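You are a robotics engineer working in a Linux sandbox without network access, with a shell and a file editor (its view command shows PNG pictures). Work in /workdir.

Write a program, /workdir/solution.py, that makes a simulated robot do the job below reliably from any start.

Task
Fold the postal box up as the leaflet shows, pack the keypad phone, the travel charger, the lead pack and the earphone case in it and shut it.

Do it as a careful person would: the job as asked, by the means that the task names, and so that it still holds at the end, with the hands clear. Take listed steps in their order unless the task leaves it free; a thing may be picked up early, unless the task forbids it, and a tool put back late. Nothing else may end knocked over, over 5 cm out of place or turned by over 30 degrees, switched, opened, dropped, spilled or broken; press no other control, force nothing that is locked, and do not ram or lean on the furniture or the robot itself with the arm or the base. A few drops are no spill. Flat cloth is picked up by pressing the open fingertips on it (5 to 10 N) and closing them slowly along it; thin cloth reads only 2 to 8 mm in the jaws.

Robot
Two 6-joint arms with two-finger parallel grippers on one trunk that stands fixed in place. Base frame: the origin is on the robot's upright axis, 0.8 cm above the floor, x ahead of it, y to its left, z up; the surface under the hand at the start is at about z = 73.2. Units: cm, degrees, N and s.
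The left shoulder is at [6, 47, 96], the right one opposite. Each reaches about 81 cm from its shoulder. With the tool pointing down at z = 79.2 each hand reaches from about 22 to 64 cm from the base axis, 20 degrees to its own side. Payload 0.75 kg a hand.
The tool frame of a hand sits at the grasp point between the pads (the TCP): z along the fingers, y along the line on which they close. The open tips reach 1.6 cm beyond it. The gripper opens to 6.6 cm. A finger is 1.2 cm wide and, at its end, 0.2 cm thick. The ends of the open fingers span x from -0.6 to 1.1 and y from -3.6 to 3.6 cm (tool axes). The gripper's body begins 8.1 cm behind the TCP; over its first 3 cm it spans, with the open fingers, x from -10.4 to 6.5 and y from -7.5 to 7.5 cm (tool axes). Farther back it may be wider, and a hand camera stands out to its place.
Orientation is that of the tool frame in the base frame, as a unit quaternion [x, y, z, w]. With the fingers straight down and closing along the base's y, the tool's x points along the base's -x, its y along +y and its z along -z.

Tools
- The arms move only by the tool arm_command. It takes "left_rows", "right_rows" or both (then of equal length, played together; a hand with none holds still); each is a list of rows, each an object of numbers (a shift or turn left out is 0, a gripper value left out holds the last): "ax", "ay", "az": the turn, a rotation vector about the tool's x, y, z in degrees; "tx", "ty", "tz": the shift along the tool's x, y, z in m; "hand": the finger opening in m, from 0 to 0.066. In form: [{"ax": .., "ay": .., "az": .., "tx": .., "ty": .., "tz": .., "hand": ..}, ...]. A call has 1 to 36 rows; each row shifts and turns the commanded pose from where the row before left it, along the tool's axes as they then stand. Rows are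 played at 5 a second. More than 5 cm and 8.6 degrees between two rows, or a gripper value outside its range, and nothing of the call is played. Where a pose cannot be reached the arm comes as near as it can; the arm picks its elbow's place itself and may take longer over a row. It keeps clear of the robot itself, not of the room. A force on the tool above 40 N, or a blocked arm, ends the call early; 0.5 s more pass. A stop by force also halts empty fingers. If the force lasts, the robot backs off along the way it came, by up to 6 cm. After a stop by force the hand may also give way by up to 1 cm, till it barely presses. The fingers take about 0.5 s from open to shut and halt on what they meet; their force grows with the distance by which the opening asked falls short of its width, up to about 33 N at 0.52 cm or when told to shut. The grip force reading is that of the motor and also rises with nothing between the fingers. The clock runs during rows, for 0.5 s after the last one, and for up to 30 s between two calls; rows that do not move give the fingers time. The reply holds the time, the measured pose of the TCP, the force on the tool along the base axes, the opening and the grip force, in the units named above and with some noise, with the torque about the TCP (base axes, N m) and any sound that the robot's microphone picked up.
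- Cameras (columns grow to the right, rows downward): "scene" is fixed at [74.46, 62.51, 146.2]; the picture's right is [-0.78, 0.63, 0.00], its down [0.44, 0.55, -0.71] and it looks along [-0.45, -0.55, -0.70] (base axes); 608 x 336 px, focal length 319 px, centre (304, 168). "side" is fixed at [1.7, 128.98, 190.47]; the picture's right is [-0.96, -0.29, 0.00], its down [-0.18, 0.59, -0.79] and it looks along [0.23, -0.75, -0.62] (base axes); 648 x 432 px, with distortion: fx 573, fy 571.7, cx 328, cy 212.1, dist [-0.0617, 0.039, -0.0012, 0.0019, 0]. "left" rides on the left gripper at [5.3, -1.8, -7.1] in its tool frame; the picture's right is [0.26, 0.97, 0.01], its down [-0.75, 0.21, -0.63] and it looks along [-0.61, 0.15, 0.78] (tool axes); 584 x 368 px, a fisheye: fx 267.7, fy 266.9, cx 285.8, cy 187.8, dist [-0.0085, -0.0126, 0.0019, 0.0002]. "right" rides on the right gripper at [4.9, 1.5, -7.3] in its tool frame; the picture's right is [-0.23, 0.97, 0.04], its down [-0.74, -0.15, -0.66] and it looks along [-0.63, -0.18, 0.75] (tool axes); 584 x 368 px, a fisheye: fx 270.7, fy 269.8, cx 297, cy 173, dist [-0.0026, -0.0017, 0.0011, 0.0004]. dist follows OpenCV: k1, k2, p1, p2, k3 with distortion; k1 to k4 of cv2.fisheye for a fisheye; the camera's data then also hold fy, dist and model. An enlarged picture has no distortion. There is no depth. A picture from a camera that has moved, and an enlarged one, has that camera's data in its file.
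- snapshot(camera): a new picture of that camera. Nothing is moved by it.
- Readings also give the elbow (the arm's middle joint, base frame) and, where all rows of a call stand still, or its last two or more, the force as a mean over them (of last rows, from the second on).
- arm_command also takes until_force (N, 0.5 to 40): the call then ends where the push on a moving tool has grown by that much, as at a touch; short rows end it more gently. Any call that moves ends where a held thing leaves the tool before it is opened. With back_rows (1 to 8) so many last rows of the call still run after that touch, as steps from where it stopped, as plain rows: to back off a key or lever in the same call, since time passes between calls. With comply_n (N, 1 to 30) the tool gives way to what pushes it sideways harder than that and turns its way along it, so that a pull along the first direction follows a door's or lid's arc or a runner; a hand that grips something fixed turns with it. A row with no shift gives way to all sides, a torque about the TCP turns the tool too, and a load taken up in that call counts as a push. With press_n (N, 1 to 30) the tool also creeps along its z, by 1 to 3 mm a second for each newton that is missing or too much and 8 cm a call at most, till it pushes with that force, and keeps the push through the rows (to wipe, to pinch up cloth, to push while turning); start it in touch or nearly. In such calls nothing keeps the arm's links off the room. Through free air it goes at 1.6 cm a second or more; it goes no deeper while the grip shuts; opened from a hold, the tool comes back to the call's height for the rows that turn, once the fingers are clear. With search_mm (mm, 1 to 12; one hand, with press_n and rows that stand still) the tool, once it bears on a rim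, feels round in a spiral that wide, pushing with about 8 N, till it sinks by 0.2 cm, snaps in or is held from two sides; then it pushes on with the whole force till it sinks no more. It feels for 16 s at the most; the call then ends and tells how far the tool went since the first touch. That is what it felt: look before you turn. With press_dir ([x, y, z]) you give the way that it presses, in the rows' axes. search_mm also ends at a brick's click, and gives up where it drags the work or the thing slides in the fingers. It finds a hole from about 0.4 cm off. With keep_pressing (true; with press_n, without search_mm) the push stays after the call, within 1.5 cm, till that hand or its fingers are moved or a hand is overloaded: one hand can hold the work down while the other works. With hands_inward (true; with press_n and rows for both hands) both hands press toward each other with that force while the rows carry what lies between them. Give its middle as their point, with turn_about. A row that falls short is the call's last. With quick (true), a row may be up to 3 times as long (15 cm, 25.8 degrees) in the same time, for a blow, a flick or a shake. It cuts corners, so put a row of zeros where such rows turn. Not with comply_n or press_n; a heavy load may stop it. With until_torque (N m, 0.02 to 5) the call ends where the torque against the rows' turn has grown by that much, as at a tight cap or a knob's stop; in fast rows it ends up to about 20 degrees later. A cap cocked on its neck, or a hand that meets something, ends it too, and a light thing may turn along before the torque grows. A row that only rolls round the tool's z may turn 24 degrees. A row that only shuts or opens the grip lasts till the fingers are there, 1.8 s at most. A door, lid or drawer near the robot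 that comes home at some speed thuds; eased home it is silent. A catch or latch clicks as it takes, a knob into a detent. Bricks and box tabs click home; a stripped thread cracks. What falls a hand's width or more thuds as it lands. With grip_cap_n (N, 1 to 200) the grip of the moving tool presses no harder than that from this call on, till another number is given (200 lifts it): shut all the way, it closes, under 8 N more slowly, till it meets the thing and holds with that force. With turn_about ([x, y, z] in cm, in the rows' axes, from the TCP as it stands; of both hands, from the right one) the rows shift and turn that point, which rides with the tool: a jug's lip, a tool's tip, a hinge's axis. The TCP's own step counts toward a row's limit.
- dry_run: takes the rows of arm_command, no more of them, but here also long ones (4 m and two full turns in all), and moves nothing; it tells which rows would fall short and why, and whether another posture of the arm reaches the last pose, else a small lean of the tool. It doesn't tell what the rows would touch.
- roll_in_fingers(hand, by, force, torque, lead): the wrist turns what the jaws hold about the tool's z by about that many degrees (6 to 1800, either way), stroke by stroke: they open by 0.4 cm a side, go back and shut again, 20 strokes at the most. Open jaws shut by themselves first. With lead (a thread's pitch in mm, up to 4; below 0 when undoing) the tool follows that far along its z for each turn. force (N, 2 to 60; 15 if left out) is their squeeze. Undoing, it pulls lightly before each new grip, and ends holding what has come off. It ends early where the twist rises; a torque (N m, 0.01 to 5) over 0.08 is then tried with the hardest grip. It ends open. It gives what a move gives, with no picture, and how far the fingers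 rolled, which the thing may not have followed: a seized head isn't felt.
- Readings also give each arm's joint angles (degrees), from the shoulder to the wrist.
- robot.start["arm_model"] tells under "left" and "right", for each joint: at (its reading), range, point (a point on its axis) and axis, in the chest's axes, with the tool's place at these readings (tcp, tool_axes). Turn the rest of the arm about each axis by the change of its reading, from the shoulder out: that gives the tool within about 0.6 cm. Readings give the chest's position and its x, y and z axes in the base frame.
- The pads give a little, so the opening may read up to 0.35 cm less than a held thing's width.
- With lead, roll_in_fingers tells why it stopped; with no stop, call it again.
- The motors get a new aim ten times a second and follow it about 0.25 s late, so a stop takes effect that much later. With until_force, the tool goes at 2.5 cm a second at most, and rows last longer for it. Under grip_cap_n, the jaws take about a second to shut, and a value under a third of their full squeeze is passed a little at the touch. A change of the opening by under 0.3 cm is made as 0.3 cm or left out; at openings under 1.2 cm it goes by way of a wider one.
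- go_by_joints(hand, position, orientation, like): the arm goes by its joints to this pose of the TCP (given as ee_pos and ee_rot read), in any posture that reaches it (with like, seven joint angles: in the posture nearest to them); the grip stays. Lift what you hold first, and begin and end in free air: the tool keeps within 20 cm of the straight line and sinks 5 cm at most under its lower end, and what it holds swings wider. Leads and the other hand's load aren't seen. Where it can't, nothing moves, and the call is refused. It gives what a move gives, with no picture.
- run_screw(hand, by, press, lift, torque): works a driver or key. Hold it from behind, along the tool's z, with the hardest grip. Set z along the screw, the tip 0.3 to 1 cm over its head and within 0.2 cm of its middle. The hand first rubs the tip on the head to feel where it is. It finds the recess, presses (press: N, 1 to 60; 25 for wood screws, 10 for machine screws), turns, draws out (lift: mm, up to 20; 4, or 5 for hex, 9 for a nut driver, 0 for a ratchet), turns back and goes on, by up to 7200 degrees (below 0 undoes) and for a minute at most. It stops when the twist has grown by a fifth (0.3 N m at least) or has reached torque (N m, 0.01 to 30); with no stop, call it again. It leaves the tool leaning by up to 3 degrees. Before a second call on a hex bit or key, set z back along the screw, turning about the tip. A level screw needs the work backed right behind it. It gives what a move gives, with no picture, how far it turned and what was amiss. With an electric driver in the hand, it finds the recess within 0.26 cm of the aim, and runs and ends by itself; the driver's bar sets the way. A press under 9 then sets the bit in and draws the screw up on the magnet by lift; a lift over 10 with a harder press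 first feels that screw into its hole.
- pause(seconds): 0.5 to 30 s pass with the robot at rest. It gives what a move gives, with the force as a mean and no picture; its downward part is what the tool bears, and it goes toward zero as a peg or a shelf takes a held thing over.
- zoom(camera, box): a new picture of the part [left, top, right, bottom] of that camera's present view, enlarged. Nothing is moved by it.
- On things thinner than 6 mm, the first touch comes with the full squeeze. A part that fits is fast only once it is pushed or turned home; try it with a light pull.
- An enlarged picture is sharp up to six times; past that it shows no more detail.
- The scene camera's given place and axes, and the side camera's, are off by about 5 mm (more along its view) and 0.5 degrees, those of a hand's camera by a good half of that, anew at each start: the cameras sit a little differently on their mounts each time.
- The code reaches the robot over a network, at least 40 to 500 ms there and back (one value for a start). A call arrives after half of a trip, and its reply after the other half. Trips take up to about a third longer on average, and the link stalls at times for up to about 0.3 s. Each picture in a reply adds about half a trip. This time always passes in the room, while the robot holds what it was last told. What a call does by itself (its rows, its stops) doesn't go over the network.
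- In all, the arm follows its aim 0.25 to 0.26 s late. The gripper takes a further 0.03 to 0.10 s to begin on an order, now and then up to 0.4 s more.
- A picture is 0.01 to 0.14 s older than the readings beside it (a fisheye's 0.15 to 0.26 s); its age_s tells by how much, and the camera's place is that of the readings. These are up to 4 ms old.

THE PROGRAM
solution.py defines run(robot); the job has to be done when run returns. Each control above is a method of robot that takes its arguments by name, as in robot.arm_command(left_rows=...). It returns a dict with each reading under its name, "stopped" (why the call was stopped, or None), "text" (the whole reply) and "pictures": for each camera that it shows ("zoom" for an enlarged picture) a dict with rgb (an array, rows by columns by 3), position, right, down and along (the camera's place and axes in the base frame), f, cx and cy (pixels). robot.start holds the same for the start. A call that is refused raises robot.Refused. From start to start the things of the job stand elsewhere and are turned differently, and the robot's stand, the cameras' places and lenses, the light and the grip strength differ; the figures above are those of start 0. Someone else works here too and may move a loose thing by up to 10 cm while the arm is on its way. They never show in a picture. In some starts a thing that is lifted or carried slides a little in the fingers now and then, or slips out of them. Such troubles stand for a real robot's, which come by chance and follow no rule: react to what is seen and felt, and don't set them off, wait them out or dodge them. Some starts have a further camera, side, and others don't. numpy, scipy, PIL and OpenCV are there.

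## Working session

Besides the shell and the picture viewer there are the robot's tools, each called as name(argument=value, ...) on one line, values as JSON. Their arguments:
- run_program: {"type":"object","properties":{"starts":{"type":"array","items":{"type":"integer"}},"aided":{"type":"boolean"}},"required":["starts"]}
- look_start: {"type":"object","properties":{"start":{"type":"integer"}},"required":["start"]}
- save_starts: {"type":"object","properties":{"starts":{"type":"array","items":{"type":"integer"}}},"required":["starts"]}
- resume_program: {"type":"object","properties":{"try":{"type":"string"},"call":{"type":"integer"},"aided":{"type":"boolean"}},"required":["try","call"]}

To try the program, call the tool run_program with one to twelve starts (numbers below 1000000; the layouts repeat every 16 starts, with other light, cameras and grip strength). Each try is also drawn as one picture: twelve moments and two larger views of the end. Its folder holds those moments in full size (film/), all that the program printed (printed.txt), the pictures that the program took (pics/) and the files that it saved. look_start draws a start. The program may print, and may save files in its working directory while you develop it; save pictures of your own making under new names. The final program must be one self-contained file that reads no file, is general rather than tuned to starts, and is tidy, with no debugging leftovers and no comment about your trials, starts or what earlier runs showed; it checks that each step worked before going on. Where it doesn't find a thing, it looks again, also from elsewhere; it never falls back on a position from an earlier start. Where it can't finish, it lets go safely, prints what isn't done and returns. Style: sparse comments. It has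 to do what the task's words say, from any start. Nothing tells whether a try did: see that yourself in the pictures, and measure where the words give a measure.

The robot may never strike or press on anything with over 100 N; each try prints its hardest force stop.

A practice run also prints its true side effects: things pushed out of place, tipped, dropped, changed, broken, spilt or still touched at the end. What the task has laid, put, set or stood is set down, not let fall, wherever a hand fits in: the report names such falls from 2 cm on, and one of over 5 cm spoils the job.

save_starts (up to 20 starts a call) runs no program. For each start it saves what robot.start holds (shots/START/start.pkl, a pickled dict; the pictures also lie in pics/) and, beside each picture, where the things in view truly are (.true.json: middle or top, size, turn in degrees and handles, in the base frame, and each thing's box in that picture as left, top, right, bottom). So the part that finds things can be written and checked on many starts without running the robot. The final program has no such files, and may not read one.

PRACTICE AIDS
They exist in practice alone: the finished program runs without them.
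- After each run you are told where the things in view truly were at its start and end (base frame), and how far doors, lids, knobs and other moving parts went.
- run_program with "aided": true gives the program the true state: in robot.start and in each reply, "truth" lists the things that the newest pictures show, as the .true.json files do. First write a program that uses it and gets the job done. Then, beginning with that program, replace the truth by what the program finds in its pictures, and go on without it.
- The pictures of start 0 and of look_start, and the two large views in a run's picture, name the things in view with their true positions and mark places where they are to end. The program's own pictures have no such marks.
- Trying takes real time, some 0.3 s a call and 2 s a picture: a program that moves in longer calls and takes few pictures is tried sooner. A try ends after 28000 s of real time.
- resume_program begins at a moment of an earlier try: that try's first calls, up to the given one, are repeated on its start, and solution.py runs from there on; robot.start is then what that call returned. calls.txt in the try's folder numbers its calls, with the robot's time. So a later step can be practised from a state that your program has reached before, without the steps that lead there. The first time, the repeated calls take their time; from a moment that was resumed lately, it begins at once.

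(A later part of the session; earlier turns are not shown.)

```bash
cd /workdir && ls && wc -l src/*.py && cat mk.sh ed.py && cat src/a_base.py src/b_kin.py
```

```text
boxposes.json
dq.sh
dump.py
dv.sh
ed.py
ev.py
fake.py
fsum.py
geo.py
lg.py
lib.py
lifts.py
mk.sh
mont.py
nt.sh
old
pics
rg.sh
runs
shots
sm.sh
solution.py
src
start0
   205 src/a_base.py
    53 src/b_kin.py
   122 src/c_box.py
    28 src/c_item.py
   133 src/d_arm.py
   182 src/e_rig.py
   113 src/f_sight.py
   294 src/g_moves.py
    62 src/h_plan.py
   125 src/h_watch.py
   196 src/h_x_survey.py
   143 src/h_y_handle.py
   236 src/i_fold.py
   111 src/j_job.py
    21 src/x_dev.py
    81 src/x_job.py
  2105 total
cd /workdir; cat src/[a-w]_*.py src/x_{dev,job}.py $@ > solution.py
def sub(f,a,b):
    f='/workdir/src/'+f; s=open(f).read(); assert s.count(a)==1,(f,s.count(a),a); open(f,'w').write(s.replace(a,b))
def between(f,a,b,new):
    f='/workdir/src/'+f; s=open(f).read(); i=s.index(a); j=s.index(b,i+1) if b else len(s); open(f,'w').write(s[:i]+new+s[j:])
import re
from collections import namedtuple
from contextlib import suppress
from itertools import product
from types import SimpleNamespace

import cv2
import numpy as np
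from scipy.spatial.transform import Rotation

X, Y, Z = np.eye(3)
SIDES = ('left', 'right')
DOWN = np.diag([-1.0, 1, -1])


def vec(*parts):
    return np.stack(np.broadcast_arrays(*parts), -1).astype(float)


def norm(v):
    return np.linalg.norm(v, axis=-1)


def unit(v):
    return v / norm(v)[..., None]


def rot(axis, deg):
    x, y, z = axis
    K = np.array([[0, -z, y], [z, 0, -x], [-y, x, 0]], float)
    a = np.radians(deg)[..., None, None]
    return np.eye(3) + np.sin(a) * K + (1 - np.cos(a)) * (K @ K)


def rotvec(R):
    return Rotation.from_matrix(R).as_rotvec()


def pose(R=np.eye(3), p=(0, 0, 0)):
    T = np.zeros(np.broadcast_shapes(np.shape(R)[:-2], np.shape(p)[:-1]) + (4, 4))
    T[..., :3, :3], T[..., :3, 3], T[..., 3, 3] = R, p, 1
    return T


def shift(x=0, y=0, z=0):
    return pose(p=vec(x, y, z))


def turn(axis, deg):
    return pose(rot(axis, deg))


def twist(v):
    return pose(Rotation.from_rotvec(np.array(v[..., 3:6])).as_matrix(), v[..., :3])


def inv(T):
    R = T[..., :3, :3].swapaxes(-1, -2)
    return pose(R, -(R @ T[..., :3, 3:])[..., 0])


def apply(T, pts):
    pts = np.asarray(pts, float)
    return pts @ T[..., :3, :3].swapaxes(-1, -2) + (T[..., None, :3, 3] if pts.ndim > 1 else T[..., :3, 3])


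def blend(A, B, t):
    part = cv2.Rodrigues(t * rotvec(A[:3, :3].T @ B[:3, :3]))[0]
    return pose(A[:3, :3] @ part, A[:3, 3] + t * (B[:3, 3] - A[:3, 3]))


def gap(A, B):
    return norm(B[:3, 3] - A[:3, 3]), np.degrees(norm(rotvec(A[:3, :3].T @ B[:3, :3])))


def heading(T):
    return np.degrees(np.arctan2(T[..., 1, 0], T[..., 0, 0]))


def wrap(deg, period=360):
    return (deg + period / 2) % period - period / 2


def sin(deg):
    return np.sin(np.radians(deg))


def cos(deg):
    return np.cos(np.radians(deg))


def short_of(value, least):
    return np.maximum(least - value, 0)


def block(xs, ys, zs):
    return np.array([(x, y, z) for x in xs for y in ys for z in zs], float)


def rectangle(x0, x1, y0, y1):
    return np.array([(x0, y0), (x1, y0), (x1, y1), (x0, y1)], float)


def prism(outline, low, high):
    """A convex solid as its bounding planes, from an anticlockwise outline."""
    along = np.roll(outline, -1, 0) - outline
    out = unit(vec(along[:, 1], -along[:, 0], 0))
    planes = [[*n, -n[:2] @ p] for n, p in zip(out, outline)] + [[0, 0, 1, -high], [0, 0, -1, low]]
    return np.array(planes + planes[-1:] * (10 - len(planes)))


def distance(solids, pts):
    if not len(solids):
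        return np.full(pts.shape[:-1], 99.0)
    planes = np.asarray(solids, np.float32).swapaxes(0, 1)
    flat = np.ones((4, pts[..., 0].size), np.float32)
    flat[:3] = pts.reshape(-1, 3).T
    return (planes.reshape(-1, 4) @ flat).reshape(10, len(solids), -1).max(0).min(0).reshape(pts.shape[:-1])


def blocked(solids, eye, rays, far):
    """Whether rays from a point run into a solid within their lengths."""
    planes = np.asarray(solids, np.float32).swapaxes(0, 1)
    rate = planes[..., :3] @ rays.T.astype(np.float32) + np.float32(1e-9)
    at = -(planes @ np.float32([*eye, 1]))[..., None] / rate
    return (np.where(rate < 0, at, 0).max(0) < np.where(rate > 0, at, far).min(0).clip(None, far)).any(0)


def clumps(pts, cell):
    """The hulls of the groups that points on a plane form."""
    if not len(pts):
        return []
    cells = tuple(np.int32((pts - pts.min(0)) / cell).T)
    grid = np.zeros(np.max(cells, 1) + 1, np.uint8)
    grid[cells] = 1
    count, labels = cv2.connectedComponents(cv2.dilate(grid, np.ones((2, 2), np.uint8)))
    return [cv2.convexHull(np.float32(pts[labels[cells] == label]))[:, 0] for label in range(1, count)]


def enclosing(outline, z):
    """The smallest rectangle round an outline: its place, length and width."""
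    middle, sides, angle = cv2.minAreaRect(outline)
    return shift(*middle, z) @ turn(Z, angle + 90 * (sides[1] > sides[0])), max(sides), min(sides)


class Failed(Exception):
    pass


class View:
    """A picture with its camera's lens and pose."""

    def __init__(self, pic):
        self.rgb = np.ascontiguousarray(pic['rgb'])
        self.h, self.w = self.rgb.shape[:2]
        axes = np.array([pic['right'], pic['down'], pic['along']], float).T
        self.T = pose(Rotation.from_matrix(axes).as_matrix(), pic['position'])
        self.f = np.array([pic['f'], pic.get('fy', pic['f'])], float)
        self.c = np.array([pic['cx'], pic['cy']], float) - 0.5
        self.model = pic.get('model')
        self.dist = np.array(pic.get('dist', np.zeros(5)), float)

    def pixels(self, pts, T=None):
        q = apply(inv(self.T if T is None else T), pts)
        k = self.dist
        if self.model == 'fisheye':
            r = np.hypot(q[..., 0], q[..., 1]) + 1e-9
            a = np.minimum(np.arctan2(r, q[..., 2]), 1.6)
            s = a * a
            m = q[..., :2] * (a * (1 + s * (k[0] + s * (k[1] + s * (k[2] + s * k[3])))) / r)[..., None]
        else:
            m = q[..., :2] / np.maximum(q[..., 2:], 1e-3)
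            x, y = np.clip(m[..., 0], -1.2, 1.2), np.clip(m[..., 1], -1.2, 1.2)
            s = x * x + y * y
            m = m * (1 + s * (k[0] + s * (k[1] + s * k[4])))[..., None] + np.stack(
                [2 * k[2] * x * y + k[3] * (s + 2 * x * x), k[2] * (s + 2 * y * y) + 2 * k[3] * x * y], -1)
        return m * self.f + self.c

    def rays(self, px, T=None):
        m = (np.asarray(px, float) - self.c) / self.f
        k = self.dist
        if self.model == 'fisheye':
            r = np.linalg.norm(m, axis=-1) + 1e-9
            a = r.copy()
            for _ in range(8):
                s = np.minimum(a * a, 2.5)
                a = r / (1 + s * (k[0] + s * (k[1] + s * (k[2] + s * k[3]))))
            d = np.concatenate([m * (np.sin(a) / r)[..., None], np.cos(a)[..., None]], -1)
        else:
            m = cv2.undistortPoints(m.reshape(-1, 1, 2), np.eye(3), k).reshape(m.shape)
            d = np.concatenate([m, np.ones_like(m[..., :1])], -1)
            d /= np.linalg.norm(d, axis=-1, keepdims=True)
        return d @ (self.T if T is None else T)[:3, :3].T

    def on_plane(self, px, z):
        d = self.rays(px)
        return self.T[:3, 3] + d * ((z - self.T[2, 3]) / np.minimum(d[..., 2:], -1e-3))

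    def inside(self, px, margin=2):
        return ((px >= margin) & (px <= np.array([self.w, self.h]) - 1 - margin)).all(-1)


def sample(image, px):
    grid = np.float32(px).reshape(len(px), -1, 2)
    return cv2.remap(image, grid, None, cv2.INTER_LINEAR).reshape(px.shape[:-1] + image.shape[2:])

class Kinematics:
    """Six joints with a spherical wrist, built from the robot's own model."""

    def __init__(self, start, side):
        m = start['arm_model'][side]
        used = [i for i, r in enumerate(m['range']) if r[1] > r[0]]
        chest = pose(np.array(start['chest axes'], float).T, start['chest position'])
        self.used = used
        self.limits = np.array(m['range'], float)[used]
        self.axis = np.array([unit(chest[:3, :3] @ m['axis'][i]) for i in used])
        self.point = apply(chest, np.array(m['point'])[used])
        self.tool = chest @ pose(Rotation.from_matrix(np.array(m['tool_axes']).T).as_matrix(), m['tcp'])
        self.tool, self.axis, self.point = self.chain(-np.array(m['at'])[used])
        self.shoulder = self.point[1]
        self.wrist = apply(inv(self.tool), self.point[4])

    def chain(self, q):
        R, t = np.eye(3), np.zeros(np.shape(q)[:-1] + (3,))
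        axes, points = [], []
        for i, (a, p) in enumerate(zip(self.axis, self.point)):
            points.append(R @ p + t)
            R = R @ rot(a, q[..., i])
            axes.append(R @ a)
            t = points[-1] - R @ p
        return pose(R, t) @ self.tool, np.stack(axes, -2), np.stack(points, -2)

    def forward(self, q):
        return self.chain(q)[0]

    def jacobian(self, q):
        T, axes, points = self.chain(q)
        return np.concatenate([np.cross(axes, T[..., None, :3, 3] - points), axes], -1)

    def inverse(self, T):
        """Joint angles for poses; beyond reach the elbow's angle turns negative."""
        d = apply(T, self.wrist) - self.shoulder
        upper, fore = self.point[2] - self.point[1], self.point[4] - self.point[2]
        a, b, c = norm(upper), norm(fore), norm(d)
        rise = np.arcsin(d[..., 2] / c)
        over = np.maximum(c - a - b, 0) / a
        up = rise + np.arccos(np.clip((a * a + c * c - b * b) / (2 * a * c), -1, 1)) - over
        down = rise - np.arccos(np.clip((b * b + c * c - a * a) / (2 * b * c), -1, 1)) + over
        q = np.zeros(np.shape(c) + (6,))
        q[..., 0] = np.degrees(np.arctan2(d[..., 1], d[..., 0])) * np.sign(self.axis[0, 2])
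        q[..., 1] = np.degrees(np.arctan2(upper[2], upper[0]) - up)
        q[..., 2] = np.degrees(np.arctan2(fore[2], fore[0]) - down) - q[..., 1]
        frame = self.tool[:3, :3].T @ np.array([np.cross(self.axis[4], self.axis[3]), self.axis[4], self.axis[3]]).T
        W = frame.T @ (inv(self.forward(q)) @ T)[..., :3, :3] @ frame
        sign = np.sign(self.axis[5] @ self.axis[3])
        q[..., 3:] = np.degrees(vec(np.arctan2(W[..., 1, 2], W[..., 0, 2]), np.arccos(np.clip(W[..., 2, 2], -1, 1)),
                                    sign * np.arctan2(W[..., 2, 1], -W[..., 2, 0])))
        return q
```

```bash
cd /workdir && cat src/i_fold.py
```

```text
class Folder(Handler):
    """Carries out the moves on the box."""

    def play(self, arm, stages, jaws=True, more=0, rest=0, step=0.7, angle=5.0):
        """Plays stages while the other hand takes up what the table's friction cannot; returns how far it trails."""
        place, holder = self.box.place, self.other(arm)
        poses = place @ [stage.pose for stage in stages]
        points = [apply(T, TIP_Z * Z) if stage.point is None else apply(place, stage.point) for stage, T in zip(stages, poses)]
        forces = np.array([stage.push + more * stage.way for stage in stages]) @ place[:3, :3].T
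        tracks = {arm: self.track(arm, poses, wrench(forces, points - poses[:, :3, 3]),
                                  [stage.opening for stage in stages] if jaws else None, step, angle)}
        if holder.engaged:
            level = np.array([push[:3] * (1, 1, 0) for _, push, _ in tracks[arm]])
            shares = np.linspace(1, 0, 11)[:, None, None] * (1 - 2.5 / np.maximum(norm(level), 2.5))[:, None]
            pushes = wrench(holder.push[2] * Z - shares * level, TIP_Z * holder.goal[:3, 2]).swapaxes(0, 1)
            tracks[holder] = [(holder.aim, row[short_of(holder.MOST_GIVE, holder.give(holder.aim, row)[1]).argmin()], None)
                              for row in pushes]
        self.send(tracks, rest)
        self.note(arm, stages[-1], more)
        return self.trailing(arm, points[-1])

    def trailing(self, arm, point):
        return (point - apply(arm.pose @ inv(arm.goal), point)) @ self.box.place[:3, :3]

    def drive(self, arm, stages, piece, stuck=4.0):
        """Plays stages piece by piece; what the hand trails by is made up partly by force and partly by way."""
        force = lead = 0
        for i in list(range(0, len(stages), piece)) + [-1, -1]:
            part = stages[i:][:piece]
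            soft = arm.give(arm.aim, wrench(self.box.place[:3, :3] @ part[-1].way))[1]
            miss = self.play(arm, part, more=np.clip(force + lead / soft, -5, 14))
            lag = miss @ part[-1].way
            if part[-1] is stages[-1] and lag < 0.15 or norm(miss) > 2.5 and lag < 0 or lag > stuck:
                break
            share = 1 / (1 + 25 * soft ** 2)
            force, lead = force + 0.7 * lag * (1 - share) / soft, lead + 0.7 * lag * share
        return miss

    def prepare(self, move):
        """Finds a stance; where there is none, makes room and moves the box first."""
        p = self.stance(move)
        for _ in range(3):
            if p.fault < 0.5:
                break
            target, better = self.place_for(move)
            if better.fault > p.fault - 0.3:
                break
            tips = [apply(target @ stage.pose, np.vstack(fingers(stage.opening))[::8]) for stage in move.stages(better)]
            self.clear(np.vstack(tips + [apply(blend(self.box.place, target, t), self.box.points()) for t in (0.3, 0.65, 1)]))
            self.carry(target)
            if move.item:
                move.item = self.locate(move.item.name)
            p = self.stance(move)
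        if p.fault > 4:
            raise Failed('the hands find no room')
        return p

    def clear(self, taken):
        sights = self.overview()
        for name in ITEMS:
            if name not in self.packed:
                self.find_item(name, sights)
                if distance([self.items[name].solid], taken).min() < 1.2:
                    self.set_aside(name, [taken])

    def carry(self, target):
        for share in (1, 0.5, 0.25):
            goal, angles = blend(self.box.place, target, share), self.box.angles
            if max(np.divide(gap(self.box.place, goal), (0.6, 2))) < 1:
                return
            moves = [Carry(self.box, name, goal) for name in ('side+', 'side-', 'front') if angles[name] > 70]
            moves += [Drag(self.box, goal)] * (angles['back'] < 5)
            move, p = min(((move, self.stance(move)) for move in moves), key=lambda pair: pair[1].score + 0.3 * bool(pair[0].hold))
            if p.fault < 1 / share:
                break
        before = self.box.place
        (self.drag if move.hold else self.pull)(move, p)
        self.box.place = goal
        for arm in self.arms:
            self.withdraw(arm)
        self.look()
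        for name in self.packed:
            self.items[name].place = self.box.place @ inv(before) @ self.items[name].place

    def pull(self, move, p):
        self.hover(p.arm, move.grip(p), 4.0)
        self.confirm()
        self.descend(p.arm, move.grip(p), 3.5)
        self.jaws(p.arm, 0)
        self.play(p.arm, move.stages(p, 8), False, step=1.2, angle=3)
        self.settle(p.arm, 0.3)
        self.jaws(p.arm, 4.0)

    def drag(self, move, p):
        spots, tracks = {p.arm: move.grip(p), self.other(p.arm): move.hold.pose(p)}, {}
        far, wide = gap(np.eye(4), move.lift)
        lifts = np.array([stage.lift for stage in move.stages(p, int(far + wide / 2) + 3)])
        for arm, T in spots.items():
            self.press(arm, T, move.hold.force)
            poses = self.box.place @ lifts @ T
            ways = np.gradient(poses[:, :3, 3], axis=0)
            pushes = wrench(move.hold.force * (0.25 * ways / (norm(ways)[:, None] + 0.05) - Z))
            tracks[arm] = [(q, push, None) for q, push in zip(arm.joints(poses), pushes)]
        self.confirm()
        self.send(tracks)

    def confirm(self):
        before = self.box.place
        self.look()
        if gap(before, self.box.place)[0] > 2:
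            raise Failed('the box has moved')

    def lift(self, move, p):
        """Takes a flat panel up by friction, far enough for its edge to stay off the table."""
        arm = p.arm
        for thrust in move.thrust * np.array([1, 1.25, 0.8, 1.4, 1]):
            if not move.flat():
                return
            self.descend(arm, move.beside(p).pose)
            flat = move.stage(p, {}, move.first_lean, 0, -6)
            self.play(arm, [flat._replace(pose=shift(z=-0.4) @ move.beside(p).pose), move.stage(p, {}, move.first_lean, thrust, -6),
                            move.stage(p, {}, p.lean, thrust, -1)], step=0.3, angle=3)
            self.play(arm, [move.lifted(p, t * move.top, thrust) for t in (0.15, 0.4, 0.7, 1)], step=2, angle=8)
            self.play(arm, [move.lifted(p, 0.7 * move.top, 0.3 * thrust), move.beside(p)], step=0.4)
            self.look([group._replace(low=0, high=min(group.high, self.box.angles[group.names[0]] + 42)) for group in move.loose])
        raise Failed(f'the {move.name} does not come up')

    def begin(self, move):
        p = self.prepare(move)
        self.press(self.other(p.arm), move.hold.pose(p), move.hold.force)
        self.hover(p.arm, *move.stages(p)[0][:2])
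        self.confirm()
        return p

    def swing(self, move):
        p = self.begin(move)
        self.lift(move, p)
        if move.beside(p).opening != p.arm.asked:
            self.withdraw(p.arm)
            self.hover(p.arm, *move.beside(p)[:2])
        self.descend(p.arm, move.beside(p).pose)
        self.drive(p.arm, move.stroke(p), 4)
        return p

    def sweep(self, move):
        p = self.swing(move)
        self.box.angles.update({name: max(set_after(angle), self.box.angles[name]) for name, angle in move.bent(move.to).items()})
        self.play(p.arm, [move.swung(p, angle) for angle in np.linspace(move.to, move.edge()[1] - 15, 9)[1:]], step=1.5)
        self.withdraw(p.arm)

    def roll(self, move):
        p = self.swing(move)
        self.drive(p.arm, [move.rolled(p, t) for t in np.linspace(0, 4, 12)], 3)
        holder = self.other(p.arm)
        self.move(holder, holder.goal, 0.3 * holder.push)
        self.play(p.arm, [move.rolled(p, t) for t in np.linspace(4, 5, 6)])
        for force in (0, 10, 14, 18, 20):
            self.jaws(p.arm, 0, rest=3)
            if force and not self.heard:
                # The tabs stand over their slots; rocking the grip draws them down.
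                self.play(p.arm, [move.rolled(p, 7)], False, force, angle=2)
            self.send({p.arm: [(p.arm.aim, FREE, p.arm.opening + wider) for wider in np.repeat((0.35, 0.7, 1.05), 3)]})
            if self.heard:
                break
            self.play(p.arm, [move.rolled(p, 6)], False)
        self.box.angles.update(LOCKED)
        self.play(p.arm, [move.rolled(p, 3.5)._replace(push=np.zeros(3))])
        self.withdraw(p.arm)

    def tuck(self, move):
        p = self.begin(move)
        stages = move.stroke(p)
        self.descend(p.arm, stages[0].pose)
        self.drive(p.arm, stages[1:], 5)
        self.play(p.arm, [move.stage(p, angle)._replace(push=np.zeros(3)) for angle in (140, 110, 80)], step=1.5)
        self.withdraw(p.arm)

    def put(self, move):
        if not self.in_reach(move.item):
            if not self.set_aside(move.item.name, []):
                self.carry(shift(-4, -10 * np.sign(move.item.place[1, 3])) @ self.box.place)
            return
        p = self.prepare(move)
        self.transfer(p, move.item, self.box.place @ move.slot @ turn(Z, p.flip), True)

    def together(self, places, *stages):
        """Plays a stage for each hand, by where that hand takes the box to be; returns how far each trails."""
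        tracks, points = {}, {}
        for (arm, place), stage in zip(places.items(), stages):
            T, points[arm] = place @ stage.pose, apply(place, stage.point)
            tracks[arm] = self.track(arm, T, wrench(place[:3, :3] @ stage.push, points[arm] - T[:3, 3]), stage.opening, 0.4)
        self.send(tracks)
        self.note(arm, stages[1])
        return {arm: self.trailing(arm, point) for arm, point in points.items()}

    def shut(self, move):
        p = self.prepare(move)
        rear, front = p.arm, self.other(p.arm)
        self.hover(front, Guide.pose(p), 0)
        self.hover(rear, *move.beside(p)[:2])
        self.confirm()
        self.descend(front, Guide.pose(p))
        self.descend(rear, move.beside(p).pose)
        if self.drive(rear, move.stroke(p), 4)[2] < -1:
            raise Failed('the wings do not go in')
        self.box.angles.update(move.bent(move.to))
        # Squeezed between them, the box tells the hands how far apart they truly are.
        misses = self.together(dict.fromkeys((rear, front), self.box.place), move.behind(p, 5, 2), move.before(p, 4.5))
        places = {arm: self.box.place @ shift(y=-miss[1]) for arm, miss in misses.items()}
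        self.together(places, move.behind(p, 0.5, 1.5), move.before(p, 0))
        self.withdraw(front)
        astride = move.pinch(p, max(self.box.angles['lid'], 71), 55)
        self.hover(front, *astride[:2])
        self.descend(front, inv(self.box.place) @ places[front] @ astride.pose, 3)
        self.lead_flap(move, p, places)

    def lead_flap(self, move, p, places):
        def pinch(*how):
            stage = move.pinch(p, *how)
            return self.together(places, move.behind(p, max(stage.push[1], 0) + 0.8), stage)[self.other(p.arm)]

        for flap in (75, 92):
            pinch(71, flap)
        for flap in (106, 114, 122):
            pinch(71, flap)
            for arm in 2 * list(places):
                self.settle(arm, tries=1)
            if pinch(80, flap - 3)[2] > -0.9:
                break
        else:
            raise Failed('the flap does not go in')
        for how in ((83, 70, 1.8, 2), (84, 40, 2.5, 2), (88, 35, 3.5, 3), (91, 35, 3.5, 5), (89, 35, 3.5, 0)):
            pinch(*how)
        self.box.angles.update(back=88, lid=92, flap=88)
```

```bash
cd /workdir && cat src/j_job.py src/h_y_handle.py
```

```text
ON_BASE, ON_LID = Press((-7, 0, 7), (-6, 0, 6)), Press((-7, 0, 7), (16, 21.7, 27))
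WALLS, WINGS = ['side+', 'side-'], ['wing+', 'wing-']
EARS = [end + ' ear' + tag for end in ('front', 'back') for tag in '+-']


class Job(Folder):
    """The leaflet's steps, each repeated till the pictures show it done."""

    def attempt(self, work, move):
        try:
            work(move)
        except Failed as trouble:
            print('trying again:', trouble)
        for arm in sorted(self.arms, key=lambda arm: -arm.push[2]):
            self.withdraw(arm)
        self.look(move.loose)

    def fold(self, names, least, work, plan):
        """Works on creases, the handiest first; plan makes the move from a crease's name and its tries so far."""
        tries = dict.fromkeys(names, 0)
        while True:
            due = [name for name in names if self.box.angles[name] < least - 1.5 * tries[name]]
            if not due:
                return
            name = min(due, key=lambda name: self.stance(plan(name, 0)).score) if due[1:] else due[0]
            if tries[name] == 5:
                raise Failed(f'the {name} does not stay folded')
            self.attempt(work, plan(name, tries[name]))
            tries[name] += 1

    def raise_sides(self):
        self.fold(WALLS, 87, self.sweep, lambda name, tries: Sweep(self.box, name, ON_BASE, 171 + 2 * tries))

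    def turn_in_ears(self):
        self.fold(EARS, 86, self.tuck, lambda name, tries: Tuck(self.box, name, ON_BASE, 169 + 2 * tries))
        self.fold(WALLS, 87, self.sweep, lambda name, tries: Sweep(self.box, name, ON_BASE, 97 + 18 * tries))

    def repeat(self, done, work, plan, trouble):
        for _ in range(3):
            if not done():
                self.attempt(work, plan())
        if not done():
            raise Failed(trouble)

    def roll_front_wall(self):
        self.repeat(lambda: self.heard and self.box.angles['front'] > 82, self.roll, lambda: Roll(self.box, ON_BASE),
                    'the front wall does not lock')
        self.box.angles.update(LOCKED)

    def fold_lid_edges(self):
        self.fold(WINGS, 89, self.sweep, lambda name, tries: Sweep(self.box, name, ON_LID, 172 + 2 * tries))
        self.fold(['flap'], 55, self.sweep, lambda name, tries: Sweep(self.box, name, Press((-7, 0, 7), (17.5, 20, 24)), 122 + 6 * tries))

    def raise_back_wall(self):
        self.fold(['back'], 20, self.sweep, lambda name, tries: Lid(self.box, Press((-7, 0, 7), (-5, 0, 4), 15), 120 + 5 * tries))

    @staticmethod
    def slot(item):
        """Two rows, with room for the fingers beside each thing."""
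        long, wide = item.size[:2] / 2
        x, y, yaw = {'earphone case': (8.4 - wide, 3.7, 90), 'keypad phone': (long - 9.4, 6.8 - wide, 0),
                     'lead pack': (long - 9.2, wide - 5.2, 0), 'travel charger': (5.2, wide - 5.1, 0)}[item.name]
        return shift(x, y, HALF) @ turn(Z, yaw)

    def check_packed(self, name):
        item = self.locate(name)
        corners = apply(inv(self.box.place), item.corners(-0.4))
        self.packed.discard(name)
        if (outside_by(rectangle(-10.6, 10.6, -7.5, 8), corners) < 0).all():
            self.packed.add(name)
        return name in self.packed

    def pack(self):
        for name in ('earphone case', 'keypad phone', 'lead pack', 'travel charger') * 2:
            for _ in range(4):
                if not self.check_packed(name):
                    self.attempt(self.put, Put(self.items[name], self.slot(self.items[name])))
                else:
                    break
        if len(self.packed) < len(ITEMS):
            raise Failed('not in the box: ' + ', '.join(set(ITEMS) - self.packed))

    def shut_lid(self):
        self.look(Shut(self.box).loose)
        self.repeat(lambda: self.box.angles['back'] + self.box.angles['lid'] > 173, self.shut, lambda: Shut(self.box),
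                    'the lid does not stay shut')

    def clear_hands(self):
        for retreat in (self.withdraw, self.park):
            for arm in self.arms:
                with suppress(Failed, self.robot.Refused):
                    retreat(arm)


def run(robot):
    job = Job(robot)
    steps = [job.survey, job.raise_sides, job.turn_in_ears, job.roll_front_wall, job.fold_lid_edges, job.raise_back_wall,
             job.pack, job.shut_lid]
    for _ in range(4):
        try:
            while steps:
                steps[0]()
                steps.pop(0)
            return
        except (Failed, robot.Refused) as trouble:
            print(trouble)
        finally:
            job.clear_hands()
    print('not done:', ', '.join(step.__name__.replace('_', ' ') for step in steps))


FREE = np.zeros(6)


class Handler(Surveyor):
    """Brings a hand to its work, and takes the things from one place to another."""

    def hover(self, arm, T, opening):
        self.travel(arm, self.box.place @ T @ shift(z=-7), opening)

    def descend(self, arm, T, short=1.2):
        self.move(arm, self.box.place @ T @ shift(z=-short))
        self.settle(arm)
        self.move(arm, self.box.place @ T, step=short / 3)
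        arm.engaged = True

    def press(self, arm, T, force):
        self.hover(arm, T, 0)
        self.descend(arm, T)
        self.move(arm, arm.goal, wrench(-min(force, 18) * Z, TIP_Z * arm.goal[:3, 2]))
        if force > 18:
            most = min(26 / norm(arm.force), 4.9 / arm.give(arm.aim, arm.push)[1], force / 18)
            self.move(arm, arm.goal, arm.push * max(most, 0.9))

    def withdraw(self, arm):
        if not arm.engaged:
            return
        if arm.push.any():
            self.move(arm, arm.goal, FREE)
        self.move(arm, arm.goal @ shift(z=[-1.5, -7]), step=1.6)
        arm.engaged, arm.bias = False, FREE

    def pick(self, p, item):
        arm = p.arm
        T = item.place @ Put.grip(p)
        self.travel(arm, T @ shift(3, 0, -11), WIDE, rest=2)
        if not self.find_item(item.name, [self.snap(arm)], item.on_edge) or gap(item.place, self.items[item.name].place)[0] > 1.2:
            raise Failed(f'the {item.name} has moved')
        self.move(arm, shift(z=6) @ T)
        self.descend(arm, inv(self.box.place) @ shift(z=item.size[2] - 1.3) @ T, 1.8)
        if (arm.pose - arm.goal)[2, 3] > 0.55:
            raise Failed(f'the fingers do not get round the {item.name}')
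        self.move(arm, T, step=0.4)
        self.jaws(arm, 0, rest=5, grip_cap_n=9)
        if abs(arm.opening - item.size[1]) > 1.3:
            raise Failed(f'the {item.name} is not in the jaws')
        arm.load = self.items[item.name] = item

    def flight(self, arm, target, grip):
        """The hand's poses on the lowest easy way of its load, bowed round what stands high and turning either way."""
        item, t = arm.load, np.linspace(0, 1, 25)
        straight = np.array([blend(item.place, target, share) for share in t])
        card, panels = apply(self.box.place, self.box.points()), self.box.solids(None, self.box.place)

        def way(bow, extra):
            places = shift(bow * sin(180 * t)) @ straight @ turn(Z, extra * t)
            off, tops = outside_by(item.outline(), apply(inv(places), card)), card[:, 2] - self.table
            heights = np.maximum(np.where(off < 3.5, tops + 1.3, 3.3), np.where(off < 9, tops - 5, 0)).max(1)
            poses = shift(z=heights) @ places @ grip
            cost, q = self.hand_cost(arm, poses, WIDE, panels, room=1, but=item)
            cost += short_of(-outside_by(self.top, places[:, :3, 3]), 4) + 0.05 * heights
            return cost.max() + 0.003 * np.abs(np.diff(q, axis=0)).sum(), poses

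        return min((way(*option) for option in product((0, -5, -10, -16, 5, 10), (0, 360, -360))), key=lambda entry: entry[0])[1]

    def fly(self, arm, target, grip):
        self.move(arm, self.flight(arm, target, grip), step=1.6, angle=7)
        self.settle(arm)
        arm.load.place = target
        if arm.opening < 1:
            raise Failed(f'the {arm.load.name} has slipped out')

    def transfer(self, p, item, target, boxed=False):
        """Takes a thing to a target; one in the box goes with the box if that is moved meanwhile."""
        arm, grip, slot = p.arm, Put.grip(p), inv(self.box.place) @ target
        self.park(self.other(arm))
        try:
            self.pick(p, item)
            self.move(arm, shift(z=0.8) @ arm.goal, step=0.4)
            self.fly(arm, target, grip)
            if boxed:
                self.look()
                target = self.box.place @ slot
                if gap(item.place, target)[0] > 0.5:
                    self.fly(arm, target, grip)
            self.move(arm, shift(z=[2.5, 0.6]) @ target @ grip, step=1)
            self.settle(arm, 0.2, 1)
            self.move(arm, shift(z=-0.1) @ target @ grip, step=0.25)
            self.jaws(arm, arm.opening + 0.7, rest=2)
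        finally:
            if arm.load:
                spot = arm.pose @ inv(grip)
                item.place = shift(*spot[:2, 3], self.table) @ turn(Z, heading(spot))
            self.let_go(arm)

    def let_go(self, arm):
        """Sets down what the hand still holds, and lifts the fingers clear."""
        held, arm.load = arm.load and arm.asked == 0 and arm.opening > 1, None
        if held:
            self.move(arm, shift(z=self.table + 2.2 - arm.goal[2, 3]) @ arm.goal, step=0.5)
        if arm.engaged:
            self.jaws(arm, arm.asked or arm.opening + 1, grip_cap_n=200)
            self.move(arm, shift(z=[2.5, 8]) @ arm.goal, step=1.2)
        arm.engaged, arm.bias = False, FREE

    def in_reach(self, item):
        return self.by_either(lambda arm, p: self.hand_cost(arm, item.place @ Put.grip(p), WIDE, [], but=item)[0], Put.ranges).fault < 0.7

    def set_aside(self, name, taken):
        """Moves a thing away from the points that the work will take up; one that cannot be grasped slides under the fingertips."""
        item, card = self.locate(name), apply(self.box.place, self.box.points())
        radius, others, grasped = item.size[0] / 2, self.things(item) + self.fixtures, self.in_reach(item)

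        def place(p, share=1.0):
            return shift(share * p.dx, share * p.dy) @ item.place @ turn(Z, grasped * p.yaw)

        def touch(p):
            return Put.grip(p) if grasped else hand(shift(z=item.size[2]) @ turn(Z, p.way) @ turn(X, p.lean), p.slant)

        def free(T, pts):
            middle = T[:, :3, 3]
            return np.min([norm(middle[:, None, :2] - pts[:, :2]).min(1) - 2, distance(others, middle), -outside_by(self.top, middle)], 0)

        def cost(arm, p):
            hands = [(item.place @ touch(p), WIDE * grasped), (place(p) @ touch(p), 0), (place(p) @ Put.grip(p), WIDE)]
            total = sum(self.hand_cost(arm, T, opening, self.box.solids(), self.box.place, but=item)[0] for T, opening in hands)
            total += 0.2 * short_of(59, norm((place(p)[:, :3, 3] - arm.kin.shoulder)[:, :2]))
            total += 0 if grasped else sum(short_of(free(place(p, share), card), radius - 1) for share in (0.3, 0.65))
            return total + short_of(free(place(p), np.vstack([card, *taken])), radius + 3)

        ranges = dict(yaw=(-90, 0, 90), **Put.ranges, **({} if grasped else dict(way=(-270, 0, 270), lean=(-40, 0, 40), slant=(-62, 0, 62))))
        p = self.by_either(cost, dict(dx=(-30, 0, 30), dy=(-40, 0, 40), **ranges), 35)
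        if p.fault > 3:
            return False
        if grasped:
            self.transfer(p, item, place(p))
        else:
            self.press(p.arm, inv(self.box.place) @ item.place @ touch(p), 4)
            self.move(p.arm, place(p) @ touch(p), step=0.8)
            self.withdraw(p.arm)
            item.place = place(p)
        return True
```

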